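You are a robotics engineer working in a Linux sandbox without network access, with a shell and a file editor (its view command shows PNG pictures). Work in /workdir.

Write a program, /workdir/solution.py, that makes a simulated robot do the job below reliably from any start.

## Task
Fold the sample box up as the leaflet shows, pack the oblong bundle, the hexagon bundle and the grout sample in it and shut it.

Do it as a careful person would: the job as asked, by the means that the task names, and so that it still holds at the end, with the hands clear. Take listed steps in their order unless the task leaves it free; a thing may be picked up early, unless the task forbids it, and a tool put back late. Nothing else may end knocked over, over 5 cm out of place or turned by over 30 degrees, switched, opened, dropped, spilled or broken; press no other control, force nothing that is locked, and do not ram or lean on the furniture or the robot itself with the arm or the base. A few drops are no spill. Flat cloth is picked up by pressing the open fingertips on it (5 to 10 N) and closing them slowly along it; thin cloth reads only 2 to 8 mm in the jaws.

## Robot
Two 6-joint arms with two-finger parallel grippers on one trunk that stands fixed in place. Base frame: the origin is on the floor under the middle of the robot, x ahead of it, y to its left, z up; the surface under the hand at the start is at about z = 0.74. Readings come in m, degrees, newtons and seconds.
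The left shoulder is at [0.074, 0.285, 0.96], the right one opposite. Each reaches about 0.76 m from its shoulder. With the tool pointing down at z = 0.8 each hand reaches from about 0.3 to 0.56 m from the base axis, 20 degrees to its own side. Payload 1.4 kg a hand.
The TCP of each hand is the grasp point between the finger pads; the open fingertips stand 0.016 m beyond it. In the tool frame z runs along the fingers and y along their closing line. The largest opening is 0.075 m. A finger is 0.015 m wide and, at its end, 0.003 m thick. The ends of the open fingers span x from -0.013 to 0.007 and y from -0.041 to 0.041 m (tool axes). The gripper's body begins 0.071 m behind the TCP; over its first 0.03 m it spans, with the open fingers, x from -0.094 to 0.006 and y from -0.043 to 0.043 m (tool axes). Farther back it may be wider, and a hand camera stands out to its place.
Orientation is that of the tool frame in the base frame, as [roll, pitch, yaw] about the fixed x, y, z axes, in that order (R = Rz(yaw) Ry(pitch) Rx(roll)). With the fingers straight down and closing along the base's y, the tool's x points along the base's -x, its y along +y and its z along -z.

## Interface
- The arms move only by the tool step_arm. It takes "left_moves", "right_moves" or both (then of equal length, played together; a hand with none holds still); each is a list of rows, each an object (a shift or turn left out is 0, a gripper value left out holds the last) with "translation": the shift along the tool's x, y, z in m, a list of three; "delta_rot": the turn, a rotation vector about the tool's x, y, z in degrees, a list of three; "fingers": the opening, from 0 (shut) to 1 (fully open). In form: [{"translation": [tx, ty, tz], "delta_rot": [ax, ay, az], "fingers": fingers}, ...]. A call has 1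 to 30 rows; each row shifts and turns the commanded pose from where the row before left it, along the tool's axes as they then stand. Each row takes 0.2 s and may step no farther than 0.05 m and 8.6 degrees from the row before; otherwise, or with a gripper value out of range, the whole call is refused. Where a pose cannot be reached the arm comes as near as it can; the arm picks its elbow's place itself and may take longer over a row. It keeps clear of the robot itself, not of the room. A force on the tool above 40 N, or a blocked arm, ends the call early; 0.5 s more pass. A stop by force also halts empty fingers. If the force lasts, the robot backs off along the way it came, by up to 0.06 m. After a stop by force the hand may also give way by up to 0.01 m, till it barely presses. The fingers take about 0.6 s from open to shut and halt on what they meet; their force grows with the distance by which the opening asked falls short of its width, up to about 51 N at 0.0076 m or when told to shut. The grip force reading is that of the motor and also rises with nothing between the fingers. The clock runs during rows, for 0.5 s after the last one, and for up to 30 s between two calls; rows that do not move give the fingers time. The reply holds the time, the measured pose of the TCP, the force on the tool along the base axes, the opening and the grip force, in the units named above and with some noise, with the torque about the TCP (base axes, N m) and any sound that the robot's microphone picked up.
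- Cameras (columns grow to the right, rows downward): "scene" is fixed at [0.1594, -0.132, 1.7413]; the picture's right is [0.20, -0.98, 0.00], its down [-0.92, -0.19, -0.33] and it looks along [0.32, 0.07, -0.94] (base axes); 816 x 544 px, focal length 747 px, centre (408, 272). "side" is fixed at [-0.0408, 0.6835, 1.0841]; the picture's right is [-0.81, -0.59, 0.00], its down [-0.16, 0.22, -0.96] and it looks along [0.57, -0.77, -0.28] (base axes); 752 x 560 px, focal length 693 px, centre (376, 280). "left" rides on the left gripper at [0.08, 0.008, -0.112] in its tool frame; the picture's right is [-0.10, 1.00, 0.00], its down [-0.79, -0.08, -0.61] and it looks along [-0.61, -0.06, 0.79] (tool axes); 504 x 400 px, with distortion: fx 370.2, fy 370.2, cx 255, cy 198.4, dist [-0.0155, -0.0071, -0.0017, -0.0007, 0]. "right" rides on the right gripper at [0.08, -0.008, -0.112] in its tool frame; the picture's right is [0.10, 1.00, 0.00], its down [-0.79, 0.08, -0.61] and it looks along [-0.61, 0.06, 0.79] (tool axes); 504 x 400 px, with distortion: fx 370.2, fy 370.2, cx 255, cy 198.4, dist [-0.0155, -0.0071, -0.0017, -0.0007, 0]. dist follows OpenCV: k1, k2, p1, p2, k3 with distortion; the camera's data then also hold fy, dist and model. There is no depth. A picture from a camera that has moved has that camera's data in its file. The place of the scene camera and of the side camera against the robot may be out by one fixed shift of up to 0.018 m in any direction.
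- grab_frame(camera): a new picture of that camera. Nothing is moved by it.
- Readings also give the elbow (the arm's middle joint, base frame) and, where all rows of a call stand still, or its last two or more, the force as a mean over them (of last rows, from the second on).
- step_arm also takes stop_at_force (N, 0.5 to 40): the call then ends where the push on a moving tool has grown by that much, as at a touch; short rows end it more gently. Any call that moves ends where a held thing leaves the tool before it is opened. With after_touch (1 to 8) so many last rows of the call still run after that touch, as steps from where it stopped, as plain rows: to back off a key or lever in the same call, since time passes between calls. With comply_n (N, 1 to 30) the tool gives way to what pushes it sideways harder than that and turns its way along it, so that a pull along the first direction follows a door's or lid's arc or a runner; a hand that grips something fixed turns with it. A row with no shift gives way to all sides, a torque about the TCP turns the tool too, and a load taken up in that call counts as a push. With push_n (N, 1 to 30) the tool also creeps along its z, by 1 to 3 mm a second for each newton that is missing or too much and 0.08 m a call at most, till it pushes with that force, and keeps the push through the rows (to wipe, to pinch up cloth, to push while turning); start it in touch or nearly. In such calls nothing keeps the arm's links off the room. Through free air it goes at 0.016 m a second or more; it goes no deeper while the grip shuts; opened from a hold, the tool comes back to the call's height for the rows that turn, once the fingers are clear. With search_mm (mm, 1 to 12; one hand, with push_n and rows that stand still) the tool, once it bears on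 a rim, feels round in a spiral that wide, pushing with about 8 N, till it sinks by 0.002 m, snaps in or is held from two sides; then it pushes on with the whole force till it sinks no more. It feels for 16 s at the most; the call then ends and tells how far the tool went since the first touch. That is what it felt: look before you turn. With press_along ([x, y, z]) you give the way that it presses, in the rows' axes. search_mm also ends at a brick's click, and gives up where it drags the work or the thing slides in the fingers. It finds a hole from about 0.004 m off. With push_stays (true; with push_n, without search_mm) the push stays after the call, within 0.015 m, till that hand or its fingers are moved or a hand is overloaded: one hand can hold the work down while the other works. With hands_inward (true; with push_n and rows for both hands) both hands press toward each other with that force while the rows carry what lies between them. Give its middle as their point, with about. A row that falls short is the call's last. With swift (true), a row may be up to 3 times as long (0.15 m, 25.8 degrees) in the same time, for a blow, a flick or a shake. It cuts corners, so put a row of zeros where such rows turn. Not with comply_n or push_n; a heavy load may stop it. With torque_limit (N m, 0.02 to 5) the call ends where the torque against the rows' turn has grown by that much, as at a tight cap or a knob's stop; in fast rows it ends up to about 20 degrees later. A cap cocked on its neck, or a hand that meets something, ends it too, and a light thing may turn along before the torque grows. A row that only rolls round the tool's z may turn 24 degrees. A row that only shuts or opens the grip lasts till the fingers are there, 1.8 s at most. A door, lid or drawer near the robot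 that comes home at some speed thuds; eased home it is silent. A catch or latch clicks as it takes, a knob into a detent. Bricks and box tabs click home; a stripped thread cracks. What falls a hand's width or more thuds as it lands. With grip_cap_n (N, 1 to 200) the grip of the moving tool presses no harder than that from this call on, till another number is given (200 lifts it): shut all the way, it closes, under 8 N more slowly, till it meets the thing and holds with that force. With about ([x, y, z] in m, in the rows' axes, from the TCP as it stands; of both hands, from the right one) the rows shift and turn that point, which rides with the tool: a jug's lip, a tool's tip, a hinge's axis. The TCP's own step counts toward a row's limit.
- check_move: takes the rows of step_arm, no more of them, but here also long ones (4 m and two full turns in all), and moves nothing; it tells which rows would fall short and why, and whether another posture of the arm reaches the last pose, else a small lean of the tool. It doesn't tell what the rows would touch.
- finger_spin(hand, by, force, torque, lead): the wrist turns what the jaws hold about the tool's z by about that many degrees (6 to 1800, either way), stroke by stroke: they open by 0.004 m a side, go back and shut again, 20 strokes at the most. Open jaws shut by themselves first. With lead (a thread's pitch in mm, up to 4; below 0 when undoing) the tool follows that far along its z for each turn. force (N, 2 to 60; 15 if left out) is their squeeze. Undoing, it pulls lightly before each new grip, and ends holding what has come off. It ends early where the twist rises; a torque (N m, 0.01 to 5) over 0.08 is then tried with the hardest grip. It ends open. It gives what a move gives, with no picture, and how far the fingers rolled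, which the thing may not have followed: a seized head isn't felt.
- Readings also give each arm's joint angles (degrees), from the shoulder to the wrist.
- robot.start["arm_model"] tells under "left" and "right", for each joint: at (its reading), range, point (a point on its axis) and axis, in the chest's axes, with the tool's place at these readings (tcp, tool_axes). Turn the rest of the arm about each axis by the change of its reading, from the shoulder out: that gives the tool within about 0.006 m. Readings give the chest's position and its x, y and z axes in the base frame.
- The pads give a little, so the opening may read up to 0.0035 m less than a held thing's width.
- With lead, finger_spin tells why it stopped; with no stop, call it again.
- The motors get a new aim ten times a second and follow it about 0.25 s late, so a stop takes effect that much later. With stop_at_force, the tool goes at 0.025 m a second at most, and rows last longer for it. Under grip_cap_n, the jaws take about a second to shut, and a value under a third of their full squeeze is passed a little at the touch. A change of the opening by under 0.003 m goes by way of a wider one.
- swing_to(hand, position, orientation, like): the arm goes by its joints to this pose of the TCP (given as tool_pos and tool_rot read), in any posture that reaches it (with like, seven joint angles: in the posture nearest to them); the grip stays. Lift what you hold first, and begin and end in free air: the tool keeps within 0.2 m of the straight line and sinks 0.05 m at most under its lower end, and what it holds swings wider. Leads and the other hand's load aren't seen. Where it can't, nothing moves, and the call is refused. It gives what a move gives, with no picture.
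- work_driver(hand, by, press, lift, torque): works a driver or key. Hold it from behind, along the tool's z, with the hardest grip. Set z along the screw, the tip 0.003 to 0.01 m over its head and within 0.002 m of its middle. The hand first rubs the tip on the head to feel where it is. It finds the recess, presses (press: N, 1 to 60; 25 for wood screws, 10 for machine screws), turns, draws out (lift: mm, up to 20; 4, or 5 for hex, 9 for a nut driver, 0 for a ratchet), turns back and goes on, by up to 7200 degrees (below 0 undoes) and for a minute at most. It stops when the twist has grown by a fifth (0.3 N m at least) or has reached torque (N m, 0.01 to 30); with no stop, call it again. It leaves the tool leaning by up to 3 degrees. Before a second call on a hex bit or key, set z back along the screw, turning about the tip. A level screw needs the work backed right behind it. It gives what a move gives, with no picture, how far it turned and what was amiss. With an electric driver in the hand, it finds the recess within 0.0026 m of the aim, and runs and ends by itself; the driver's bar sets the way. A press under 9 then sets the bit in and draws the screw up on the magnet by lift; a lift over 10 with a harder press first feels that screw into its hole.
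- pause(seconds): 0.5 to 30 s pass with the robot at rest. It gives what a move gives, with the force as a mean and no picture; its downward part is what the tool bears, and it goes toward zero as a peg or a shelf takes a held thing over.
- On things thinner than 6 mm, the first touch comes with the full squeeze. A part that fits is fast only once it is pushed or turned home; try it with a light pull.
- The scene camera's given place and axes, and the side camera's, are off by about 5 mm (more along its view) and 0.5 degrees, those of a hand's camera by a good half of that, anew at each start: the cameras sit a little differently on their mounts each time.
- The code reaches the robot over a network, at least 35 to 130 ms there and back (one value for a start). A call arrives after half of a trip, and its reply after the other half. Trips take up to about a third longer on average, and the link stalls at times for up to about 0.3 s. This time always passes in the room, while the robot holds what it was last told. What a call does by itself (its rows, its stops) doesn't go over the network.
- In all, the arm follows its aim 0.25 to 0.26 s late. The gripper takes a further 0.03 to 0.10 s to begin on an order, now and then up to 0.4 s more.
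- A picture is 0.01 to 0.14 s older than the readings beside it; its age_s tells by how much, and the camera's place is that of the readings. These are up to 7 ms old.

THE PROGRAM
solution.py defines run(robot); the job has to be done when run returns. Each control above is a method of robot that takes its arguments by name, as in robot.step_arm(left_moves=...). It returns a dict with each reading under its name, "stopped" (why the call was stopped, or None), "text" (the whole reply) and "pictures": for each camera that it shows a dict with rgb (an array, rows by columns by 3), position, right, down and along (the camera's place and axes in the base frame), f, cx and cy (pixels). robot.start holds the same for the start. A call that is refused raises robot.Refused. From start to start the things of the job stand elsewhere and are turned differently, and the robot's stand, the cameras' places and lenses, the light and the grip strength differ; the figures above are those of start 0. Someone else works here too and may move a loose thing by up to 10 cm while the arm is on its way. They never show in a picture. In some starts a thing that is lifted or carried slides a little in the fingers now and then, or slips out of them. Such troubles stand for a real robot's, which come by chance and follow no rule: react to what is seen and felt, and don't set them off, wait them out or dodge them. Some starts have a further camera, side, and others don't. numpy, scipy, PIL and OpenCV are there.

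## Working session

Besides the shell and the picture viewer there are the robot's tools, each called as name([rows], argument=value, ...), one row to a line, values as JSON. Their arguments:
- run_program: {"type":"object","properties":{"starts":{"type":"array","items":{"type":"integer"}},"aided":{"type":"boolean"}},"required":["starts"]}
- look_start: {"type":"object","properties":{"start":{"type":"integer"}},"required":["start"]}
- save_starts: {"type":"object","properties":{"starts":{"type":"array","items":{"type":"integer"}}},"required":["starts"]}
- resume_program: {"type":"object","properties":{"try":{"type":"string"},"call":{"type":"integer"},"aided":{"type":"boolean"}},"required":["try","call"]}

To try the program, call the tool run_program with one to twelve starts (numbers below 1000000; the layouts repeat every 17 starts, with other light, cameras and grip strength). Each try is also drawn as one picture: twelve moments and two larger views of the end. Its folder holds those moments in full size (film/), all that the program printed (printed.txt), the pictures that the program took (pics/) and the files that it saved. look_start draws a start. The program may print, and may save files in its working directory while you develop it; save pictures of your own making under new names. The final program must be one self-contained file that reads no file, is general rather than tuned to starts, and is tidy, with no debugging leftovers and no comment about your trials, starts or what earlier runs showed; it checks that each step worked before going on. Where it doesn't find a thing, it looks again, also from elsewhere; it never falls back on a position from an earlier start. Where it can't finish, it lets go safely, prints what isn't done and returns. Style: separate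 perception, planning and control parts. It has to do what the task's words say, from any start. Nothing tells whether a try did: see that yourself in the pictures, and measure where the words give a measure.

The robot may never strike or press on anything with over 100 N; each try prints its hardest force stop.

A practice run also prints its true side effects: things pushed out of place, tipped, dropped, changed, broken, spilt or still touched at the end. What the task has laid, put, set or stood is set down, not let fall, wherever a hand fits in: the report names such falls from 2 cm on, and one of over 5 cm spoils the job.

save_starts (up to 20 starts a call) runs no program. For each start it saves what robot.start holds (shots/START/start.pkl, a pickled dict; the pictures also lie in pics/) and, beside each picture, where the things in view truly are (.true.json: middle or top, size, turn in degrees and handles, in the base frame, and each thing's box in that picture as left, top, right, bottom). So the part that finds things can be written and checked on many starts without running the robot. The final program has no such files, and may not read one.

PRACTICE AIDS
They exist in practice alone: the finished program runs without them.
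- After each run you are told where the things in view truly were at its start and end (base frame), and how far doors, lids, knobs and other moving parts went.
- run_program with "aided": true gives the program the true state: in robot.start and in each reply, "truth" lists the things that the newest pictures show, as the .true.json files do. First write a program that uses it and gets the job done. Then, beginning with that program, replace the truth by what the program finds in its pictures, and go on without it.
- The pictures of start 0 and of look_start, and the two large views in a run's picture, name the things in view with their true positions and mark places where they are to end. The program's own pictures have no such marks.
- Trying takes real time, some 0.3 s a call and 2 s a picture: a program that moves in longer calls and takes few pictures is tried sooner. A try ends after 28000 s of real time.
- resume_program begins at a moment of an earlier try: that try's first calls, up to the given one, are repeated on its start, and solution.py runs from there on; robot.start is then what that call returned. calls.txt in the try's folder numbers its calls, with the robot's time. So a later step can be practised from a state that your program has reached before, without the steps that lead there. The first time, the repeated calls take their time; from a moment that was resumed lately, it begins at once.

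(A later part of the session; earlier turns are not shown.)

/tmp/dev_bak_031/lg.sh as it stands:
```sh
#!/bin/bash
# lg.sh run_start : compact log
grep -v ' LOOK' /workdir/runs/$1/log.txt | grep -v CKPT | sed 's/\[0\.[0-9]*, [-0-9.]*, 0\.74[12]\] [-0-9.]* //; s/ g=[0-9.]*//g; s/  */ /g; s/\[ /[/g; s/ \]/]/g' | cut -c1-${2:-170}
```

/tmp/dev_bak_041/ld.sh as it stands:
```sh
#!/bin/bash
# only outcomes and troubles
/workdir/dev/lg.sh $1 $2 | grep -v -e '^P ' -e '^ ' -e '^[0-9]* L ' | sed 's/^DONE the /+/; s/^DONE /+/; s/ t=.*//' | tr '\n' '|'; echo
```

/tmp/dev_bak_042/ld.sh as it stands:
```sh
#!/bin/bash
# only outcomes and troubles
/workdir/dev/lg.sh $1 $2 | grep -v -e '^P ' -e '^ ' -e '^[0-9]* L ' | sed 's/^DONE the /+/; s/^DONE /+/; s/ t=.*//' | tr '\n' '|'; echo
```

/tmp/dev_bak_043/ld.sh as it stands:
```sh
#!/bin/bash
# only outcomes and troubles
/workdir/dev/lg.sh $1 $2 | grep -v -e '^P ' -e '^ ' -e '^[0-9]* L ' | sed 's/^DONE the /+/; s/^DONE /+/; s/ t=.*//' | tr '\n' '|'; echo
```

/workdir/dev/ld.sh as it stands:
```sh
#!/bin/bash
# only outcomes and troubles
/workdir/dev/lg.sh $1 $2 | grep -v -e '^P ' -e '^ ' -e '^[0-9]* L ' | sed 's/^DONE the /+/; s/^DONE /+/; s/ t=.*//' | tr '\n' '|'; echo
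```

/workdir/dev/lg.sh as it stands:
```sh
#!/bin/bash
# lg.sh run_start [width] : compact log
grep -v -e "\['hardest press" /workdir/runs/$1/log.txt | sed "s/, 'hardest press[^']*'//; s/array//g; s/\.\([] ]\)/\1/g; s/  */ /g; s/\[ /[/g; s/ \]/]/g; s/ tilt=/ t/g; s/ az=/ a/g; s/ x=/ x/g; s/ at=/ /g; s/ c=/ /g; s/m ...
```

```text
truly, parts that move: sample box left side turns from 90 (shut) to 0 (open) degrees: 0 at the start, 0 to 147.4 on the way, 89.7 at the end; sample box left back ear turns from 90 (shut) to 0 (open) degrees: 0 at the start, -30.3 to 149.9 on the way, 89.5 at the end; sample box back wall turns from 90 (shut) to 0 (open) degrees: -0 at the start, -0.9 to 90.5 on the way, 87.6 at the end; sample box left front ear turns from 90 (shut) to 0 (open) degrees: -0 at the start, -30.4 to 149.8 on the way, 89.6 at the end; sample box left lid wing turns from 90 (shut) to 0 (open) degrees: 0 at the start, 0 to 168.4 on the way, 100.2 at the end; sample box front wall turns from 90 (shut) to 0 (open) degrees: -0 at the start, -0.3 to 90.5 on the way, 89.4 at the end; sample box lid turns from 90 (shut) to 0 (open) degrees: 0 at the start, -0.5 to 92.8 on the way, 92.8 at the end; sample box wall top turns from 90 (shut) to 0 (open) degrees: -0 at the start, -0 to 97.1 on the way, 90.7 at the end

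start 131: the program ran to its end; ended at 1319 s after 1121 calls; force stops 0; side effects: none; picture: runs/050_start131/film.png
truly, at the start (base frame, m): sample box middle [0.442, 0.177, 0.741], turned 17.0 degrees; oblong bundle middle [0.546, -0.121, 0.75], turned -170.0 degrees; sample box inside top [0.441, 0.178, 0.743], turned 17.0 degrees; hexagon bundle middle [0.39, -0.095, 0.75], turned -179.0 degrees; grout sample middle [0.476, -0.206, 0.755], turned 151.0 degrees; sample box left side middle [0.329, 0.143, 0.741], turned to 0.0 degrees (shut 90.0, open 0.0); sample box left back ear middle [0.299, 0.245, 0.741], turned to 0.0 degrees (shut 90.0, open 0.0); sample box back wall middle [0.411, 0.279, 0.741], turned to -0.0 degrees (shut 90.0, open 0.0); sample box left front ear middle [0.361, 0.04, 0.741], turned to -0.0 degrees (shut 90.0, open 0.0); sample box front wall middle [0.473, 0.074, 0.741], turned to -0.0 degrees (shut 90.0, open 0.0); sample box wall top middle [0.481, 0.046, 0.741], turned to -0.0 degrees (shut 90.0, open 0.0); sample box left lid wing middle [0.278, 0.349, 0.741], turned to 0.0 degrees (shut 90.0, open 0.0); sample box right side middle [0.554, 0.21, 0.741], turned to 0.0 degrees (shut 90.0, open 0.0); sample box inner wall middle [0.489, 0.019, 0.741], turned to -0.0 degrees (shut 90.0, open 0.0); sample box lid middle [0.381, 0.377, 0.741], turned to -0.0 degrees (shut 90.0, open 0.0); sample box right back ear middle [0.523, 0.312, 0.741], turned to 0.0 degrees (shut 90.0, open 0.0)
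truly, at the end (base frame, m): sample box middle [0.451, -0.099, 0.741], turned -1.0 degrees; oblong bundle middle [0.415, -0.089, 0.753], turned -91.0 degrees; sample box inside top [0.451, -0.097, 0.743], turned -1.0 degrees; hexagon bundle middle [0.49, -0.056, 0.753], turned -3.0 degrees; grout sample middle [0.487, -0.122, 0.758], turned -90.0 degrees; sample box wall top middle [0.449, -0.177, 0.792], turned to 91.0 degrees (shut 90.0, open 0.0); sample box lid middle [0.451, -0.092, 0.79], turned to 93.8 degrees (shut 90.0, open 0.0); sample box lid flap middle [0.449, -0.169, 0.767], turned to 86.0 degrees (shut 90.0, open 0.0); sample box inner wall middle [0.449, -0.174, 0.767], turned to 88.2 degrees (shut 90.0, open 0.0); sample box front wall middle [0.449, -0.181, 0.767], turned to 89.4 degrees (shut 90.0, open 0.0); sample box left front ear middle [0.387, -0.176, 0.767], turned to 89.6 degrees (shut 90.0, open 0.0); sample box right front ear middle [0.511, -0.179, 0.767], turned to 89.6 degrees (shut 90.0, open 0.0); sample box left lid wing middle [0.368, -0.093, 0.771], turned to 101.9 degrees (shut 90.0, open 0.0); sample box left side middle [0.359, -0.097, 0.767], turned to 90.3 degrees (shut 90.0, open 0.0); sample box right lid wing middle [0.536, -0.097, 0.771], turned to 95.9 degrees (shut 90.0, open 0.0); sample box right side middle [0.542, -0.101, 0.767], turned to 89.9 degrees (shut 90.0, open 0.0)
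truly, parts that move: sample box left side turns from 90 (shut) to 0 (open) degrees: 0 at the start, 0 to 157.5 on the way, 90.3 at the end; sample box left back ear turns from 90 (shut) to 0 (open) degrees: 0 at the start, -67.5 to 149.7 on the way, 89.5 at the end; sample box back wall turns from 90 (shut) to 0 (open) degrees: -0 at the start, -0.7 to 90.5 on the way, 87.7 at the end; sample box left front ear turns from 90 (shut) to 0 (open) degrees: -0 at the start, -64.5 to 150.4 on the way, 89.6 at the end; sample box front wall turns from 90 (shut) to 0 (open) degrees: -0 at the start, -0.3 to 90.5 on the way, 89.4 at the end; sample box wall top turns from 90 (shut) to 0 (open) degrees: -0 at the start, -0 to 92 on the way, 91 at the end; sample box left lid wing turns from 90 (shut) to 0 (open) degrees: 0 at the start, 0 to 171.3 on the way, 101.9 at the end; sample box right side turns from 90 (shut) to 0 (open) degrees: 0 at the start, 0 to 154.6 on the way, 89.9 at the end

start 132: the program ran to its end; ended at 1260 s after 1054 calls; force stops 0; side effects: none; picture: runs/050_start132/film.png
truly, at the start (base frame, m): sample box middle [0.439, -0.007, 0.741], turned 19.0 degrees; oblong bundle middle [0.417, -0.363, 0.75], turned 164.0 degrees; sample box inside top [0.438, -0.006, 0.743], turned 19.0 degrees; hexagon bundle middle [0.395, -0.261, 0.75], turned 23.0 degrees; grout sample middle [0.685, -0.225, 0.755], turned 172.0 degrees; sample box left back ear middle [0.293, 0.056, 0.741], turned to 0.0 degrees (shut 90.0, open 0.0); sample box left side middle [0.328, -0.045, 0.741], turned to 0.0 degrees (shut 90.0, open 0.0); sample box left lid wing middle [0.269, 0.159, 0.741], turned to 0.0 degrees (shut 90.0, open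 0.0); sample box back wall middle [0.404, 0.094, 0.741], turned to -0.0 degrees (shut 90.0, open 0.0); sample box lid middle [0.371, 0.191, 0.741], turned to -0.0 degrees (shut 90.0, open 0.0); sample box left front ear middle [0.363, -0.147, 0.741], turned to -0.0 degrees (shut 90.0, open 0.0); sample box front wall middle [0.473, -0.109, 0.741], turned to -0.0 degrees (shut 90.0, open 0.0); sample box right back ear middle [0.515, 0.132, 0.741], turned to 0.0 degrees (shut 90.0, open 0.0); sample box wall top middle [0.483, -0.136, 0.741], turned to -0.0 degrees (shut 90.0, open 0.0); sample box lid flap middle [0.339, 0.283, 0.741], turned to 0.0 degrees (shut 90.0, open 0.0); sample box right side middle [0.549, 0.031, 0.741], turned to 0.0 degrees (shut 90.0, open 0.0)
truly, at the end (base frame, m): sample box middle [0.462, -0.091, 0.741], turned 2.0 degrees; oblong bundle middle [0.498, -0.083, 0.753], turned -87.0 degrees; sample box inside top [0.462, -0.09, 0.743], turned 2.0 degrees; hexagon bundle middle [0.421, -0.053, 0.753], turned 82.0 degrees; grout sample middle [0.426, -0.116, 0.758], turned -167.0 degrees; sample box wall top middle [0.465, -0.17, 0.793], turned to 82.4 degrees (shut 90.0, open 0.0); sample box lid middle [0.462, -0.084, 0.791], turned to 93.6 degrees (shut 90.0, open 0.0); sample box lid flap middle [0.465, -0.161, 0.768], turned to 86.2 degrees (shut 90.0, open 0.0); sample box inner wall middle [0.465, -0.166, 0.768], turned to 96.7 degrees (shut 90.0, open 0.0); sample box front wall middle [0.465, -0.173, 0.767], turned to 89.5 degrees (shut 90.0, open 0.0); sample box left front ear middle [0.403, -0.172, 0.767], turned to 89.6 degrees (shut 90.0, open 0.0); sample box right front ear middle [0.528, -0.167, 0.767], turned to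 89.6 degrees (shut 90.0, open 0.0); sample box left lid wing middle [0.379, -0.091, 0.771], turned to 100.9 degrees (shut 90.0, open 0.0); sample box left side middle [0.371, -0.095, 0.767], turned to 90.3 degrees (shut 90.0, open 0.0); sample box right lid wing middle [0.546, -0.084, 0.771], turned to 97.3 degrees (shut 90.0, open 0.0); sample box right side middle [0.554, -0.088, 0.767], turned to 89.5 degrees (shut 90.0, open 0.0)
truly, parts that move: sample box left back ear turns from 90 (shut) to 0 (open) degrees: 0 at the start, -52.6 to 149.9 on the way, 89.5 at the end; sample box left side turns from 90 (shut) to 0 (open) degrees: 0 at the start, 0 to 153.4 on the way, 90.3 at the end; sample box left lid wing turns from 90 (shut) to 0 (open) degrees: 0 at the start, 0 to 169.3 on the way, 100.9 at the end; sample box back wall turns from 90 (shut) to 0 (open) degrees: -0 at the start, -1.2 to 90.5 on the way, 87.6 at the end; sample box lid turns from 90 (shut) to 0 (open) degrees: -0 at the start, -0.4 to 93.6 on the way, 93.6 at the end; sample box left front ear turns from 90 (shut) to 0 (open) degrees: -0 at the start, -52.6 to 149.9 on the way, 89.6 at the end; sample box front wall turns from 90 (shut) to 0 (open) degrees: -0 at the start, -0.3 to 90.6 on the way, 89.5 at the end; sample box right back ear turns from 90 (shut) to 0 (open) degrees: 0 at the start, -33.9 to 149.7 on the way, 89.4 at the end

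start 133: the program ran to its end; ended at 1189 s after 1029 calls; force stops 2, the hardest at 40 N; side effects: none; picture: runs/050_start133/film.png
truly, at the start (base frame, m): sample box middle [0.319, 0.077, 0.741], turned -16.0 degrees; oblong bundle middle [0.438, -0.375, 0.75], turned -168.0 degrees; sample box inside top [0.319, 0.079, 0.743], turned -16.0 degrees; hexagon bundle middle [0.422, -0.221, 0.75], turned -175.0 degrees; grout sample middle [0.462, -0.143, 0.755], turned -177.0 degrees; sample box front wall middle [0.29, -0.026, 0.741], turned to -0.0 degrees (shut 90.0, open 0.0); sample box wall top middle [0.282, -0.054, 0.741], turned to -0.0 degrees (shut 90.0, open 0.0); sample box left front ear middle [0.177, 0.005, 0.741], turned to -0.0 degrees (shut 90.0, open 0.0); sample box left side middle [0.206, 0.109, 0.741], turned to -0.0 degrees (shut 90.0, open 0.0); sample box inner wall middle [0.275, -0.081, 0.741], turned to -0.0 degrees (shut 90.0, open 0.0); sample box right front ear middle [0.403, -0.058, 0.741], turned to -0.0 degrees (shut 90.0, open 0.0); sample box right side middle [0.432, 0.046, 0.741], turned to 0.0 degrees (shut 90.0, open 0.0); sample box back wall middle [0.348, 0.181, 0.741], turned to -0.0 degrees (shut 90.0, open 0.0); sample box left back ear middle [0.235, 0.212, 0.741], turned to 0.0 degrees (shut 90.0, open 0.0); sample box right back ear middle [0.46, 0.149, 0.741], turned to 0.0 degrees (shut 90.0, open 0.0); sample box lid middle [0.375, 0.279, 0.741], turned to 0.0 degrees (shut 90.0, open 0.0)
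truly, at the end (base frame, m): sample box middle [0.447, -0.093, 0.741], turned 2.0 degrees; oblong bundle middle [0.484, -0.077, 0.753], turned -88.0 degrees; sample box inside top [0.447, -0.091, 0.743], turned 2.0 degrees; hexagon bundle middle [0.412, -0.053, 0.753], turned -58.0 degrees; grout sample middle [0.411, -0.117, 0.758], turned -57.0 degrees; sample box wall top middle [0.449, -0.171, 0.793], turned to 86.4 degrees (shut 90.0, open 0.0); sample box lid middle [0.447, -0.085, 0.79], turned to 94.3 degrees (shut 90.0, open 0.0); sample box inner wall middle [0.449, -0.167, 0.768], turned to 92.7 degrees (shut 90.0, open 0.0); sample box front wall middle [0.449, -0.174, 0.767], turned to 89.4 degrees (shut 90.0, open 0.0); sample box lid flap middle [0.449, -0.163, 0.766], turned to 85.5 degrees (shut 90.0, open 0.0); sample box left front ear middle [0.387, -0.173, 0.767], turned to 89.6 degrees (shut 90.0, open 0.0); sample box right front ear middle [0.512, -0.169, 0.767], turned to 89.6 degrees (shut 90.0, open 0.0); sample box left lid wing middle [0.364, -0.091, 0.77], turned to 101.1 degrees (shut 90.0, open 0.0); sample box left side middle [0.355, -0.095, 0.767], turned to 89.6 degrees (shut 90.0, open 0.0); sample box right lid wing middle [0.531, -0.085, 0.77], turned to 98.7 degrees (shut 90.0, open 0.0); sample box right side middle [0.539, -0.09, 0.767], turned to 89.6 degrees (shut 90.0, open 0.0)
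truly, parts that move: sample box front wall turns from 90 (shut) to 0 (open) degrees: -0 at the start, -0.3 to 90.6 on the way, 89.4 at the end; sample box wall top turns from 90 (shut) to 0 (open) degrees: -0 at the start, -0 to 89 on the way, 86.4 at the end; sample box left front ear turns from 90 (shut) to 0 (open) degrees: -0 at the start, -26.2 to 149.7 on the way, 89.6 at the end; sample box left side turns from 90 (shut) to 0 (open) degrees: -0 at the start, -0 to 146.7 on the way, 89.6 at the end; sample box inner wall turns from 90 (shut) to 0 (open) degrees: -0 at the start, -0 to 137.9 on the way, 92.7 at the end; sample box right front ear turns from 90 (shut) to 0 (open) degrees: -0 at the start, -35.2 to 150.4 on the way, 89.6 at the end; sample box right side turns from 90 (shut) to 0 (open) degrees: 0 at the start, 0 to 148.5 on the way, 89.6 at the end; sample box back wall turns from 90 (shut) to 0 (open) degrees: -0 at the start, -0.9 to 90.5 on the way, 87.7 at the end

start 134: the program ran to its end; ended at 1295 s after 1078 calls; force stops 0; side effects: none; picture: runs/050_start134/film.png
truly, at the start (base frame, m): sample box middle [0.359, 0.051, 0.741], turned 15.0 degrees; oblong bundle middle [0.294, -0.271, 0.75], turned -34.0 degrees; sample box inside top [0.358, 0.053, 0.743], turned 15.0 degrees; hexagon bundle middle [0.466, -0.243, 0.75], turned -144.0 degrees; grout sample middle [0.249, -0.162, 0.755], turned 117.0 degrees; sample box left side middle [0.246, 0.02, 0.741], turned to 0.0 degrees (shut 90.0, open 0.0); sample box left back ear middle [0.218, 0.123, 0.741], turned to 0.0 degrees (shut 90.0, open 0.0); sample box back wall middle [0.33, 0.154, 0.741], turned to -0.0 degrees (shut 90.0, open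 0.0); sample box left front ear middle [0.275, -0.084, 0.741], turned to -0.0 degrees (shut 90.0, open 0.0); sample box front wall middle [0.387, -0.052, 0.741], turned to -0.0 degrees (shut 90.0, open 0.0); sample box inner wall middle [0.403, -0.108, 0.741], turned to -0.0 degrees (shut 90.0, open 0.0); sample box left lid wing middle [0.199, 0.227, 0.741], turned to 0.0 degrees (shut 90.0, open 0.0); sample box wall top middle [0.395, -0.08, 0.741], turned to -0.0 degrees (shut 90.0, open 0.0); sample box lid middle [0.303, 0.253, 0.741], turned to 0.0 degrees (shut 90.0, open 0.0); sample box right side middle [0.472, 0.082, 0.741], turned to 0.0 degrees (shut 90.0, open 0.0); sample box right back ear middle [0.443, 0.185, 0.741], turned to 0.0 degrees (shut 90.0, open 0.0)
truly, at the end (base frame, m): sample box middle [0.396, -0.104, 0.741], turned 9.0 degrees; oblong bundle middle [0.358, -0.098, 0.753], turned 97.0 degrees; sample box inside top [0.395, -0.102, 0.743], turned 9.0 degrees; hexagon bundle middle [0.425, -0.061, 0.753], turned 80.0 degrees; grout sample middle [0.434, -0.12, 0.758], turned -91.0 degrees; sample box wall top middle [0.408, -0.181, 0.793], turned to 86.4 degrees (shut 90.0, open 0.0); sample box lid middle [0.395, -0.097, 0.79], turned to 94.2 degrees (shut 90.0, open 0.0); sample box inner wall middle [0.407, -0.177, 0.768], turned to 92.8 degrees (shut 90.0, open 0.0); sample box front wall middle [0.408, -0.184, 0.767], turned to 89.4 degrees (shut 90.0, open 0.0); sample box lid flap middle [0.406, -0.173, 0.766], turned to 85.6 degrees (shut 90.0, open 0.0); sample box left front ear middle [0.346, -0.191, 0.767], turned to 89.6 degrees (shut 90.0, open 0.0); sample box right front ear middle [0.469, -0.172, 0.767], turned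 to 89.6 degrees (shut 90.0, open 0.0); sample box left lid wing middle [0.313, -0.112, 0.771], turned to 102.8 degrees (shut 90.0, open 0.0); sample box left side middle [0.305, -0.118, 0.767], turned to 89.6 degrees (shut 90.0, open 0.0); sample box right lid wing middle [0.478, -0.086, 0.77], turned to 97.9 degrees (shut 90.0, open 0.0); sample box right side middle [0.486, -0.09, 0.767], turned to 90.3 degrees (shut 90.0, open 0.0)
truly, parts that move: sample box left side turns from 90 (shut) to 0 (open) degrees: 0 at the start, 0 to 147.6 on the way, 89.6 at the end; sample box left back ear turns from 90 (shut) to 0 (open) degrees: 0 at the start, -31 to 149.7 on the way, 89.6 at the end; sample box back wall turns from 90 (shut) to 0 (open) degrees: -0 at the start, -0.6 to 90.5 on the way, 87.7 at the end; sample box left front ear turns from 90 (shut) to 0 (open) degrees: -0 at the start, -27.9 to 150.6 on the way, 89.6 at the end; sample box front wall turns from 90 (shut) to 0 (open) degrees: -0 at the start, -0.3 to 90.5 on the way, 89.4 at the end; sample box inner wall turns from 90 (shut) to 0 (open) degrees: -0 at the start, -0 to 137.6 on the way, 92.8 at the end; sample box left lid wing turns from 90 (shut) to 0 (open) degrees: 0 at the start, 0 to 172 on the way, 102.8 at the end; sample box wall top turns from 90 (shut) to 0 (open) degrees: -0 at the start, -0.1 to 89 on the way, 86.4 at the end

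start 135: the program ran to its end; ended at 1449 s after 1174 calls; force stops 0; side effects: none; picture: runs/050_start135/film.png
truly, at the start (base frame, m): sample box middle [0.352, 0.128, 0.741], turned 44.0 degrees; oblong bundle middle [0.527, -0.093, 0.75], turned -17.0 degrees; sample box inside top [0.351, 0.13, 0.743], turned 44.0 degrees; hexagon bundle middle [0.624, -0.027, 0.75], turned 105.0 degrees; grout sample middle [0.289, -0.089, 0.755], turned 103.0 degrees; sample box back wall middle [0.277, 0.205, 0.741], turned to -0.0 degrees (shut 90.0, open 0.0); sample box left back ear middle [0.194, 0.123, 0.741], turned to 0.0 degrees (shut 90.0, open 0.0); sample box lid middle [0.206, 0.278, 0.741], turned to 0.0 degrees (shut 90.0, open 0.0); sample box left side middle [0.268, 0.047, 0.741], turned to 0.0 degrees (shut 90.0, open 0.0); sample box right back ear middle [0.362, 0.286, 0.741], turned to 0.0 degrees (shut 90.0, open 0.0); sample box right side middle [0.436, 0.21, 0.741], turned to 0.0 degrees (shut 90.0, open 0.0); sample box left lid wing middle [0.127, 0.206, 0.741], turned to 0.0 degrees (shut 90.0, open 0.0); sample box right lid wing middle [0.28, 0.355, 0.741], turned to 0.0 degrees (shut 90.0, open 0.0); sample box front wall middle [0.427, 0.051, 0.741], turned to -0.0 degrees (shut 90.0, open 0.0); leaflet middle [0.533, 0.324, 0.873], turned -55.0 degrees; sample box left front ear middle [0.343, -0.03, 0.741], turned to -0.0 degrees (shut 90.0, open 0.0)
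truly, at the end (base frame, m): sample box middle [0.406, -0.032, 0.741], turned 12.0 degrees; oblong bundle middle [0.438, -0.014, 0.753], turned 104.0 degrees; sample box inside top [0.405, -0.03, 0.743], turned 12.0 degrees; hexagon bundle middle [0.364, 0.002, 0.753], turned 146.0 degrees; grout sample middle [0.374, -0.06, 0.758], turned 110.0 degrees; sample box wall top middle [0.422, -0.109, 0.793], turned to 83.9 degrees (shut 90.0, open 0.0); sample box lid middle [0.404, -0.025, 0.791], turned to 93.2 degrees (shut 90.0, open 0.0); sample box lid flap middle [0.42, -0.101, 0.769], turned to 86.6 degrees (shut 90.0, open 0.0); sample box inner wall middle [0.421, -0.105, 0.768], turned to 95.3 degrees (shut 90.0, open 0.0); sample box front wall middle [0.423, -0.112, 0.767], turned to 89.5 degrees (shut 90.0, open 0.0); sample box left front ear middle [0.361, -0.122, 0.767], turned to 89.6 degrees (shut 90.0, open 0.0); sample box right front ear middle [0.483, -0.096, 0.767], turned to 89.6 degrees (shut 90.0, open 0.0); sample box left lid wing middle [0.324, -0.045, 0.772], turned to 102.9 degrees (shut 90.0, open 0.0); sample box right lid wing middle [0.486, -0.011, 0.772], turned to 101.4 degrees (shut 90.0, open 0.0); sample box left side middle [0.316, -0.051, 0.767], turned to 90.0 degrees (shut 90.0, open 0.0); sample box right side middle [0.495, -0.013, 0.767], turned to 89.6 degrees (shut 90.0, open 0.0)
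truly, parts that move: sample box back wall turns from 90 (shut) to 0 (open) degrees: -0 at the start, -2.2 to 90.5 on the way, 87.6 at the end; sample box left back ear turns from 90 (shut) to 0 (open) degrees: 0 at the start, -27.9 to 150.2 on the way, 89.5 at the end; sample box lid turns from 90 (shut) to 0 (open) degrees: 0 at the start, -0.4 to 93.4 on the way, 93.2 at the end; sample box left side turns from 90 (shut) to 0 (open) degrees: 0 at the start, 0 to 146.6 on the way, 90 at the end; sample box right back ear turns from 90 (shut) to 0 (open) degrees: 0 at the start, -29.4 to 150.4 on the way, 90 at the end; sample box right side turns from 90 (shut) to 0 (open) degrees: 0 at the start, 0 to 147.2 on the way, 89.6 at the end; sample box left lid wing turns from 90 (shut) to 0 (open) degrees: 0 at the start, 0 to 172 on the way, 102.9 at the end; sample box right lid wing turns from 90 (shut) to 0 (open) degrees: 0 at the start, 0 to 170 on the way, 101.4 at the end

start 136: the program ran to its end; ended at 1283 s after 1132 calls; force stops 1, the hardest at 40 N; side effects: none; picture: runs/050_start136/film.png
truly, at the start (base frame, m): sample box middle [0.415, -0.011, 0.741], turned 27.0 degrees; oblong bundle middle [0.444, -0.365, 0.75], turned -12.0 degrees; sample box inside top [0.415, -0.009, 0.743], turned 27.0 degrees; hexagon bundle middle [0.358, -0.232, 0.75], turned 76.0 degrees; grout sample middle [0.57, -0.247, 0.755], turned -47.0 degrees; sample box left back ear middle [0.263, 0.033, 0.741], turned to 0.0 degrees (shut 90.0, open 0.0); sample box left front ear middle [0.359, -0.159, 0.741], turned to -0.0 degrees (shut 90.0, open 0.0); sample box left side middle [0.311, -0.063, 0.741], turned to 0.0 degrees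 (shut 90.0, open 0.0); sample box back wall middle [0.368, 0.085, 0.741], turned to -0.0 degrees (shut 90.0, open 0.0); sample box left lid wing middle [0.225, 0.132, 0.741], turned to 0.0 degrees (shut 90.0, open 0.0); sample box lid middle [0.322, 0.177, 0.741], turned to -0.0 degrees (shut 90.0, open 0.0); sample box inner wall middle [0.489, -0.158, 0.741], turned to -0.0 degrees (shut 90.0, open 0.0); sample box wall top middle [0.476, -0.132, 0.741], turned to -0.0 degrees (shut 90.0, open 0.0); sample box front wall middle [0.463, -0.107, 0.741], turned to -0.0 degrees (shut 90.0, open 0.0); sample box right back ear middle [0.472, 0.137, 0.741], turned to 0.0 degrees (shut 90.0, open 0.0); sample box right side middle [0.52, 0.042, 0.741], turned to 0.0 degrees (shut 90.0, open 0.0)
truly, at the end (base frame, m): sample box middle [0.443, -0.116, 0.741], turned -2.0 degrees; sample box inside top [0.443, -0.115, 0.743], turned -2.0 degrees; hexagon bundle middle [0.407, -0.072, 0.753], turned 18.0 degrees; grout sample middle [0.407, -0.134, 0.758], turned 143.0 degrees; sample box wall top middle [0.44, -0.195, 0.793], turned to 87.1 degrees (shut 90.0, open 0.0); sample box lid middle [0.444, -0.109, 0.79], turned to 94.2 degrees (shut 90.0, open 0.0); sample box inner wall middle [0.44, -0.191, 0.768], turned to 92.1 degrees (shut 90.0, open 0.0); sample box front wall middle [0.44, -0.198, 0.767], turned to 89.4 degrees (shut 90.0, open 0.0); sample box lid flap middle [0.44, -0.186, 0.766], turned to 85.5 degrees (shut 90.0, open 0.0); sample box left front ear middle [0.378, -0.192, 0.767], turned to 89.6 degrees (shut 90.0, open 0.0); sample box right front ear middle [0.502, -0.197, 0.767], turned to 89.6 degrees (shut 90.0, open 0.0); sample box left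 lid wing middle [0.361, -0.108, 0.771], turned to 102.7 degrees (shut 90.0, open 0.0); sample box left side middle [0.352, -0.112, 0.767], turned to 90.0 degrees (shut 90.0, open 0.0); sample box right lid wing middle [0.527, -0.115, 0.77], turned to 98.6 degrees (shut 90.0, open 0.0); sample box right side middle [0.535, -0.12, 0.767], turned to 89.6 degrees (shut 90.0, open 0.0); sample box back wall middle [0.447, -0.034, 0.767], turned to 87.7 degrees (shut 90.0, open 0.0)
truly, parts that move: sample box left back ear turns from 90 (shut) to 0 (open) degrees: 0 at the start, -69.4 to 149.7 on the way, 89.5 at the end; sample box left front ear turns from 90 (shut) to 0 (open) degrees: -0 at the start, -69.5 to 149.9 on the way, 89.6 at the end; sample box left side turns from 90 (shut) to 0 (open) degrees: 0 at the start, 0 to 158.3 on the way, 90 at the end; sample box back wall turns from 90 (shut) to 0 (open) degrees: -0 at the start, -1.7 to 90.5 on the way, 87.7 at the end; sample box left lid wing turns from 90 (shut) to 0 (open) degrees: 0 at the start, 0 to 172 on the way, 102.7 at the end; sample box lid turns from 90 (shut) to 0 (open) degrees: -0 at the start, -0.4 to 94.3 on the way, 94.2 at the end; sample box inner wall turns from 90 (shut) to 0 (open) degrees: -0 at the start, -0.1 to 131.5 on the way, 92.1 at the end; sample box wall top turns from 90 (shut) to 0 (open) degrees: -0 at the start, -0 to 88.1 on the way, 87.1 at the end

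start 137: the program ran to its end; ended at 914 s after 795 calls; force stops 1, the hardest at 40 N; side effects: none; picture: runs/050_start137/film.png
truly, at the start (base frame, m): sample box middle [0.468, 0.131, 0.741], turned -18.0 degrees; oblong bundle middle [0.649, -0.332, 0.75], turned 0.0 degrees; sample box inside top [0.469, 0.133, 0.743], turned -18.0 degrees; hexagon bundle middle [0.409, -0.141, 0.75], turned 158.0 degrees; grout sample middle [0.619, -0.149, 0.755], turned 9.0 degrees; sample box left front ear middle [0.324, 0.064, 0.741], turned to -0.0 degrees (shut 90.0, open 0.0); sample box left side middle [0.357, 0.167, 0.741], turned to 0.0 degrees (shut 90.0, open 0.0); sample box front wall middle [0.436, 0.029, 0.741], turned to -0.0 degrees (shut 90.0, open 0.0); sample box wall top middle [0.427, 0.002, 0.741], turned to -0.0 degrees (shut 90.0, open 0.0); sample box inner wall middle [0.418, -0.025, 0.741], turned to -0.0 degrees (shut 90.0, open 0.0); sample box left back ear middle [0.389, 0.269, 0.741], turned to 0.0 degrees (shut 90.0, open 0.0); sample box back wall middle [0.501, 0.234, 0.741], turned to -0.0 degrees (shut 90.0, open 0.0); sample box right front ear middle [0.547, -0.007, 0.741], turned to -0.0 degrees (shut 90.0, open 0.0); sample box right side middle [0.58, 0.096, 0.741], turned to 0.0 degrees (shut 90.0, open 0.0); sample box left lid wing middle [0.431, 0.366, 0.741], turned to 0.0 degrees (shut 90.0, open 0.0); sample box right back ear middle [0.612, 0.198, 0.741], turned to 0.0 degrees (shut 90.0, open 0.0)
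truly, at the end (base frame, m): sample box middle [0.362, 0.025, 0.741], turned 3.0 degrees; oblong bundle middle [0.649, -0.332, 0.75], turned 0.0 degrees; sample box inside top [0.361, 0.027, 0.743], turned 3.0 degrees; hexagon bundle middle [0.487, -0.415, 0.75], turned 157.0 degrees; grout sample middle [0.378, -0.415, 0.755], turned 19.0 degrees; sample box inner wall middle [0.366, -0.063, 0.792], turned to 81.0 degrees (shut 90.0, open 0.0); sample box wall top middle [0.367, -0.087, 0.785], turned to 37.9 degrees (shut 90.0, open 0.0); sample box front wall middle [0.366, -0.072, 0.762], turned to 52.2 degrees (shut 90.0, open 0.0); sample box left front ear middle [0.304, -0.056, 0.766], turned to 88.8 degrees (shut 90.0, open 0.0); sample box right front ear middle [0.427, -0.051, 0.766], turned to 88.5 degrees (shut 90.0, open 0.0); sample box left side middle [0.271, 0.021, 0.767], turned to 91.6 degrees (shut 90.0, open 0.0); sample box right side middle [0.452, 0.03, 0.767], turned to 91.6 degrees (shut 90.0, open 0.0); sample box left back ear middle [0.296, 0.102, 0.766], turned to 87.3 degrees (shut 90.0, open 0.0); sample box right back ear middle [0.42, 0.107, 0.766], turned to 87.9 degrees (shut 90.0, open 0.0); sample box back wall middle [0.357, 0.132, 0.742], turned to 0.1 degrees (shut 90.0, open 0.0); sample box lid middle [0.352, 0.234, 0.742], turned to -0.1 degrees (shut 90.0, open 0.0)
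truly, parts that move: sample box left front ear turns from 90 (shut) to 0 (open) degrees: -0 at the start, -54.4 to 150.2 on the way, 88.8 at the end; sample box left side turns from 90 (shut) to 0 (open) degrees: 0 at the start, 0 to 153.4 on the way, 91.6 at the end; sample box front wall turns from 90 (shut) to 0 (open) degrees: -0 at the start, -0.3 to 90.6 on the way, 52.2 at the end; sample box wall top turns from 90 (shut) to 0 (open) degrees: -0 at the start, -0 to 70.2 on the way, 37.9 at the end; sample box inner wall turns from 90 (shut) to 0 (open) degrees: -0 at the start, -0.3 to 136.8 on the way, 81 at the end; sample box left back ear turns from 90 (shut) to 0 (open) degrees: 0 at the start, -49.4 to 149.3 on the way, 87.3 at the end; sample box back wall turns from 90 (shut) to 0 (open) degrees: -0 at the start, -2.7 to 13.7 on the way, 0.1 at the end; sample box right front ear turns from 90 (shut) to 0 (open) degrees: -0 at the start, -61.4 to 149.1 on the way, 88.5 at the end

start 138: the program ran to its end; ended at 1394 s after 1145 calls; force stops 0; side effects: none; picture: runs/050_start138/film.png
truly, at the start (base frame, m): sample box middle [0.468, 0.097, 0.741], turned 4.0 degrees; oblong bundle middle [0.384, -0.218, 0.75], turned -109.0 degrees; sample box inside top [0.467, 0.099, 0.743], turned 4.0 degrees; hexagon bundle middle [0.684, -0.162, 0.75], turned 31.0 degrees; grout sample middle [0.3, -0.131, 0.755], turned 171.0 degrees; sample box left side middle [0.351, 0.089, 0.741], turned to 0.0 degrees (shut 90.0, open 0.0); sample box left back ear middle [0.343, 0.196, 0.741], turned to 0.0 degrees (shut 90.0, open 0.0); sample box inner wall middle [0.479, -0.067, 0.741], turned to -0.0 degrees (shut 90.0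, open 0.0); sample box left front ear middle [0.359, -0.018, 0.741], turned to -0.0 degrees (shut 90.0, open 0.0); sample box back wall middle [0.46, 0.204, 0.741], turned to -0.0 degrees (shut 90.0, open 0.0); sample box wall top middle [0.477, -0.038, 0.741], turned to -0.0 degrees (shut 90.0, open 0.0); sample box left lid wing middle [0.346, 0.302, 0.741], turned to 0.0 degrees (shut 90.0, open 0.0); sample box front wall middle [0.475, -0.01, 0.741], turned to -0.0 degrees (shut 90.0, open 0.0); sample box lid middle [0.453, 0.306, 0.741], turned to 0.0 degrees (shut 90.0, open 0.0); sample box right side middle [0.584, 0.106, 0.741], turned to 0.0 degrees (shut 90.0, open 0.0); sample box right back ear middle [0.577, 0.212, 0.741], turned to 0.0 degrees (shut 90.0, open 0.0)
truly, at the end (base frame, m): sample box middle [0.442, -0.117, 0.741], turned -1.0 degrees; oblong bundle middle [0.479, -0.106, 0.753], turned -92.0 degrees; sample box inside top [0.442, -0.115, 0.743], turned -1.0 degrees; hexagon bundle middle [0.404, -0.075, 0.753], turned 119.0 degrees; grout sample middle [0.405, -0.134, 0.758], turned -166.0 degrees; sample box wall top middle [0.442, -0.195, 0.793], turned to 82.2 degrees (shut 90.0, open 0.0); sample box lid middle [0.442, -0.109, 0.793], turned to 92.1 degrees (shut 90.0, open 0.0); sample box lid flap middle [0.442, -0.187, 0.772], turned to 87.5 degrees (shut 90.0, open 0.0); sample box inner wall middle [0.442, -0.191, 0.768], turned to 96.9 degrees (shut 90.0, open 0.0); sample box front wall middle [0.442, -0.198, 0.767], turned to 89.5 degrees (shut 90.0, open 0.0); sample box left front ear middle [0.379, -0.194, 0.767], turned to 89.6 degrees (shut 90.0, open 0.0); sample box right front ear middle [0.504, -0.196, 0.767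], turned to 89.6 degrees (shut 90.0, open 0.0); sample box left lid wing middle [0.36, -0.112, 0.774], turned to 102.8 degrees (shut 90.0, open 0.0); sample box left side middle [0.351, -0.115, 0.767], turned to 89.6 degrees (shut 90.0, open 0.0); sample box right lid wing middle [0.527, -0.114, 0.773], turned to 97.2 degrees (shut 90.0, open 0.0); sample box right side middle [0.534, -0.118, 0.767], turned to 89.4 degrees (shut 90.0, open 0.0)
truly, parts that move: sample box left side turns from 90 (shut) to 0 (open) degrees: 0 at the start, -0.2 to 144.8 on the way, 89.6 at the end; sample box left back ear turns from 90 (shut) to 0 (open) degrees: 0 at the start, -23.7 to 149.5 on the way, 89.4 at the end; sample box inner wall turns from 90 (shut) to 0 (open) degrees: -0 at the start, -0 to 130.5 on the way, 96.9 at the end; sample box left front ear turns from 90 (shut) to 0 (open) degrees: -0 at the start, -23.7 to 150.5 on the way, 89.6 at the end; sample box back wall turns from 90 (shut) to 0 (open) degrees: -0 at the start, -1.7 to 90.5 on the way, 87.5 at the end; sample box wall top turns from 90 (shut) to 0 (open) degrees: -0 at the start, -0 to 83.5 on the way, 82.2 at the end; sample box left lid wing turns from 90 (shut) to 0 (open) degrees: 0 at the start, 0 to 172 on the way, 102.8 at the end; sample box front wall turns from 90 (shut) to 0 (open) degrees: -0 at the start, -0.3 to 90.6 on the way, 89.5 at the end

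start 140: the program ran to its end; ended at 1250 s after 1030 calls; force stops 0; side effects: none; picture: runs/050_start140/film.png
truly, at the start (base frame, m): sample box middle [0.311, 0.165, 0.741], turned -18.0 degrees; oblong bundle middle [0.37, -0.219, 0.75], turned 160.0 degrees; sample box inside top [0.311, 0.166, 0.743], turned -18.0 degrees; hexagon bundle middle [0.319, -0.109, 0.75], turned 167.0 degrees; grout sample middle [0.614, -0.173, 0.755], turned 133.0 degrees; sample box front wall middle [0.279, 0.062, 0.741], turned to -0.0 degrees (shut 90.0, open 0.0); sample box wall top middle [0.27, 0.035, 0.741], turned to -0.0 degrees (shut 90.0, open 0.0); sample box right side middle [0.423, 0.129, 0.741], turned to 0.0 degrees (shut 90.0, open 0.0); sample box right front ear middle [0.39, 0.027, 0.741], turned to -0.0 degrees (shut 90.0, open 0.0); sample box inner wall middle [0.261, 0.008, 0.741], turned to -0.0 degrees (shut 90.0, open 0.0); sample box left side middle [0.199, 0.2, 0.741], turned to 0.0 degrees (shut 90.0, open 0.0); sample box left front ear middle [0.167, 0.097, 0.741], turned to -0.0 degrees (shut 90.0, open 0.0); sample box back wall middle [0.343, 0.267, 0.741], turned to -0.0 degrees (shut 90.0, open 0.0); sample box right back ear middle [0.455, 0.231, 0.741], turned to 0.0 degrees (shut 90.0, open 0.0); sample box left back ear middle [0.231, 0.302, 0.741], turned to 0.0 degrees (shut 90.0, open 0.0); leaflet middle [0.615, 0.106, 0.873], turned -85.0 degrees
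truly, at the end (base frame, m): sample box middle [0.395, -0.082, 0.741], turned 1.0 degrees; oblong bundle middle [0.36, -0.067, 0.753], turned -89.0 degrees; sample box inside top [0.395, -0.08, 0.743], turned 1.0 degrees; hexagon bundle middle [0.431, -0.039, 0.753], turned -119.0 degrees; grout sample middle [0.433, -0.102, 0.758], turned 120.0 degrees; sample box wall top middle [0.396, -0.16, 0.793], turned to 88.5 degrees (shut 90.0, open 0.0); sample box lid middle [0.395, -0.075, 0.791], turned to 93.2 degrees (shut 90.0, open 0.0); sample box lid flap middle [0.395, -0.152, 0.768], turned to 86.7 degrees (shut 90.0, open 0.0); sample box inner wall middle [0.395, -0.156, 0.768], turned to 90.7 degrees (shut 90.0, open 0.0); sample box front wall middle [0.396, -0.164, 0.767], turned to 89.4 degrees (shut 90.0, open 0.0); sample box left front ear middle [0.333, -0.161, 0.767], turned to 89.6 degrees (shut 90.0, open 0.0); sample box right front ear middle [0.458, -0.159, 0.767], turned to 89.6 degrees (shut 90.0, open 0.0); sample box left lid wing middle [0.312, -0.079, 0.771], turned to 102.4 degrees (shut 90.0, open 0.0); sample box left side middle [0.303, -0.083, 0.767], turned to 89.4 degrees (shut 90.0, open 0.0); sample box right lid wing middle [0.479, -0.077, 0.771], turned to 98.1 degrees (shut 90.0, open 0.0); sample box right side middle [0.486, -0.081, 0.767], turned to 89.4 degrees (shut 90.0, open 0.0)
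truly, parts that move: sample box front wall turns from 90 (shut) to 0 (open) degrees: -0 at the start, -0.3 to 90.5 on the way, 89.4 at the end; sample box wall top turns from 90 (shut) to 0 (open) degrees: -0 at the start, -0.1 to 90 on the way, 88.5 at the end; sample box right side turns from 90 (shut) to 0 (open) degrees: 0 at the start, 0 to 141.4 on the way, 89.4 at the end; sample box right front ear turns from 90 (shut) to 0 (open) degrees: -0 at the start, -14 to 150 on the way, 89.6 at the end; sample box inner wall turns from 90 (shut) to 0 (open) degrees: -0 at the start, -0 to 128.2 on the way, 90.7 at the end; sample box left side turns from 90 (shut) to 0 (open) degrees: 0 at the start, 0 to 145.5 on the way, 89.4 at the end; sample box left front ear turns from 90 (shut) to 0 (open) degrees: -0 at the start, -24.4 to 150 on the way, 89.6 at the end; sample box back wall turns from 90 (shut) to 0 (open) degrees: -0 at the start, -3.4 to 90.5 on the way, 88.2 at the end
```

```bash
cd /workdir; dev/ld.sh 050_start129; echo ------; dev/ld.sh 050_start137
```

```text
+moving the samples aside 69|the far side: a move was stopped: stopped in row 1 (right hand): the arm was blocked (hand on something outside)|+far side 165|+near side 648|Gave up on the near side Not done: folding the sides, turning the ears, folding the front wall, folding the lid, packing, shutting|
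------
+moving the samples aside 49|+near side 139|+far side 280|+front wall's edge 327|+near front ear 362|+far front ear 383|+near back ear 418|+far back ear 439|+near front ear 439|+far front ear 439|+near back ear 439|+far back ear 439|+front wall 472|the inner wall: a move was stopped: stopped in row 4 (right hand): the held thing left the tool|the inner wall: a move was stopped: out of reach|+inner wall 794|Gave up on the inner wall Not done: folding the front wall, folding the lid, packing, shutting the box.|
```

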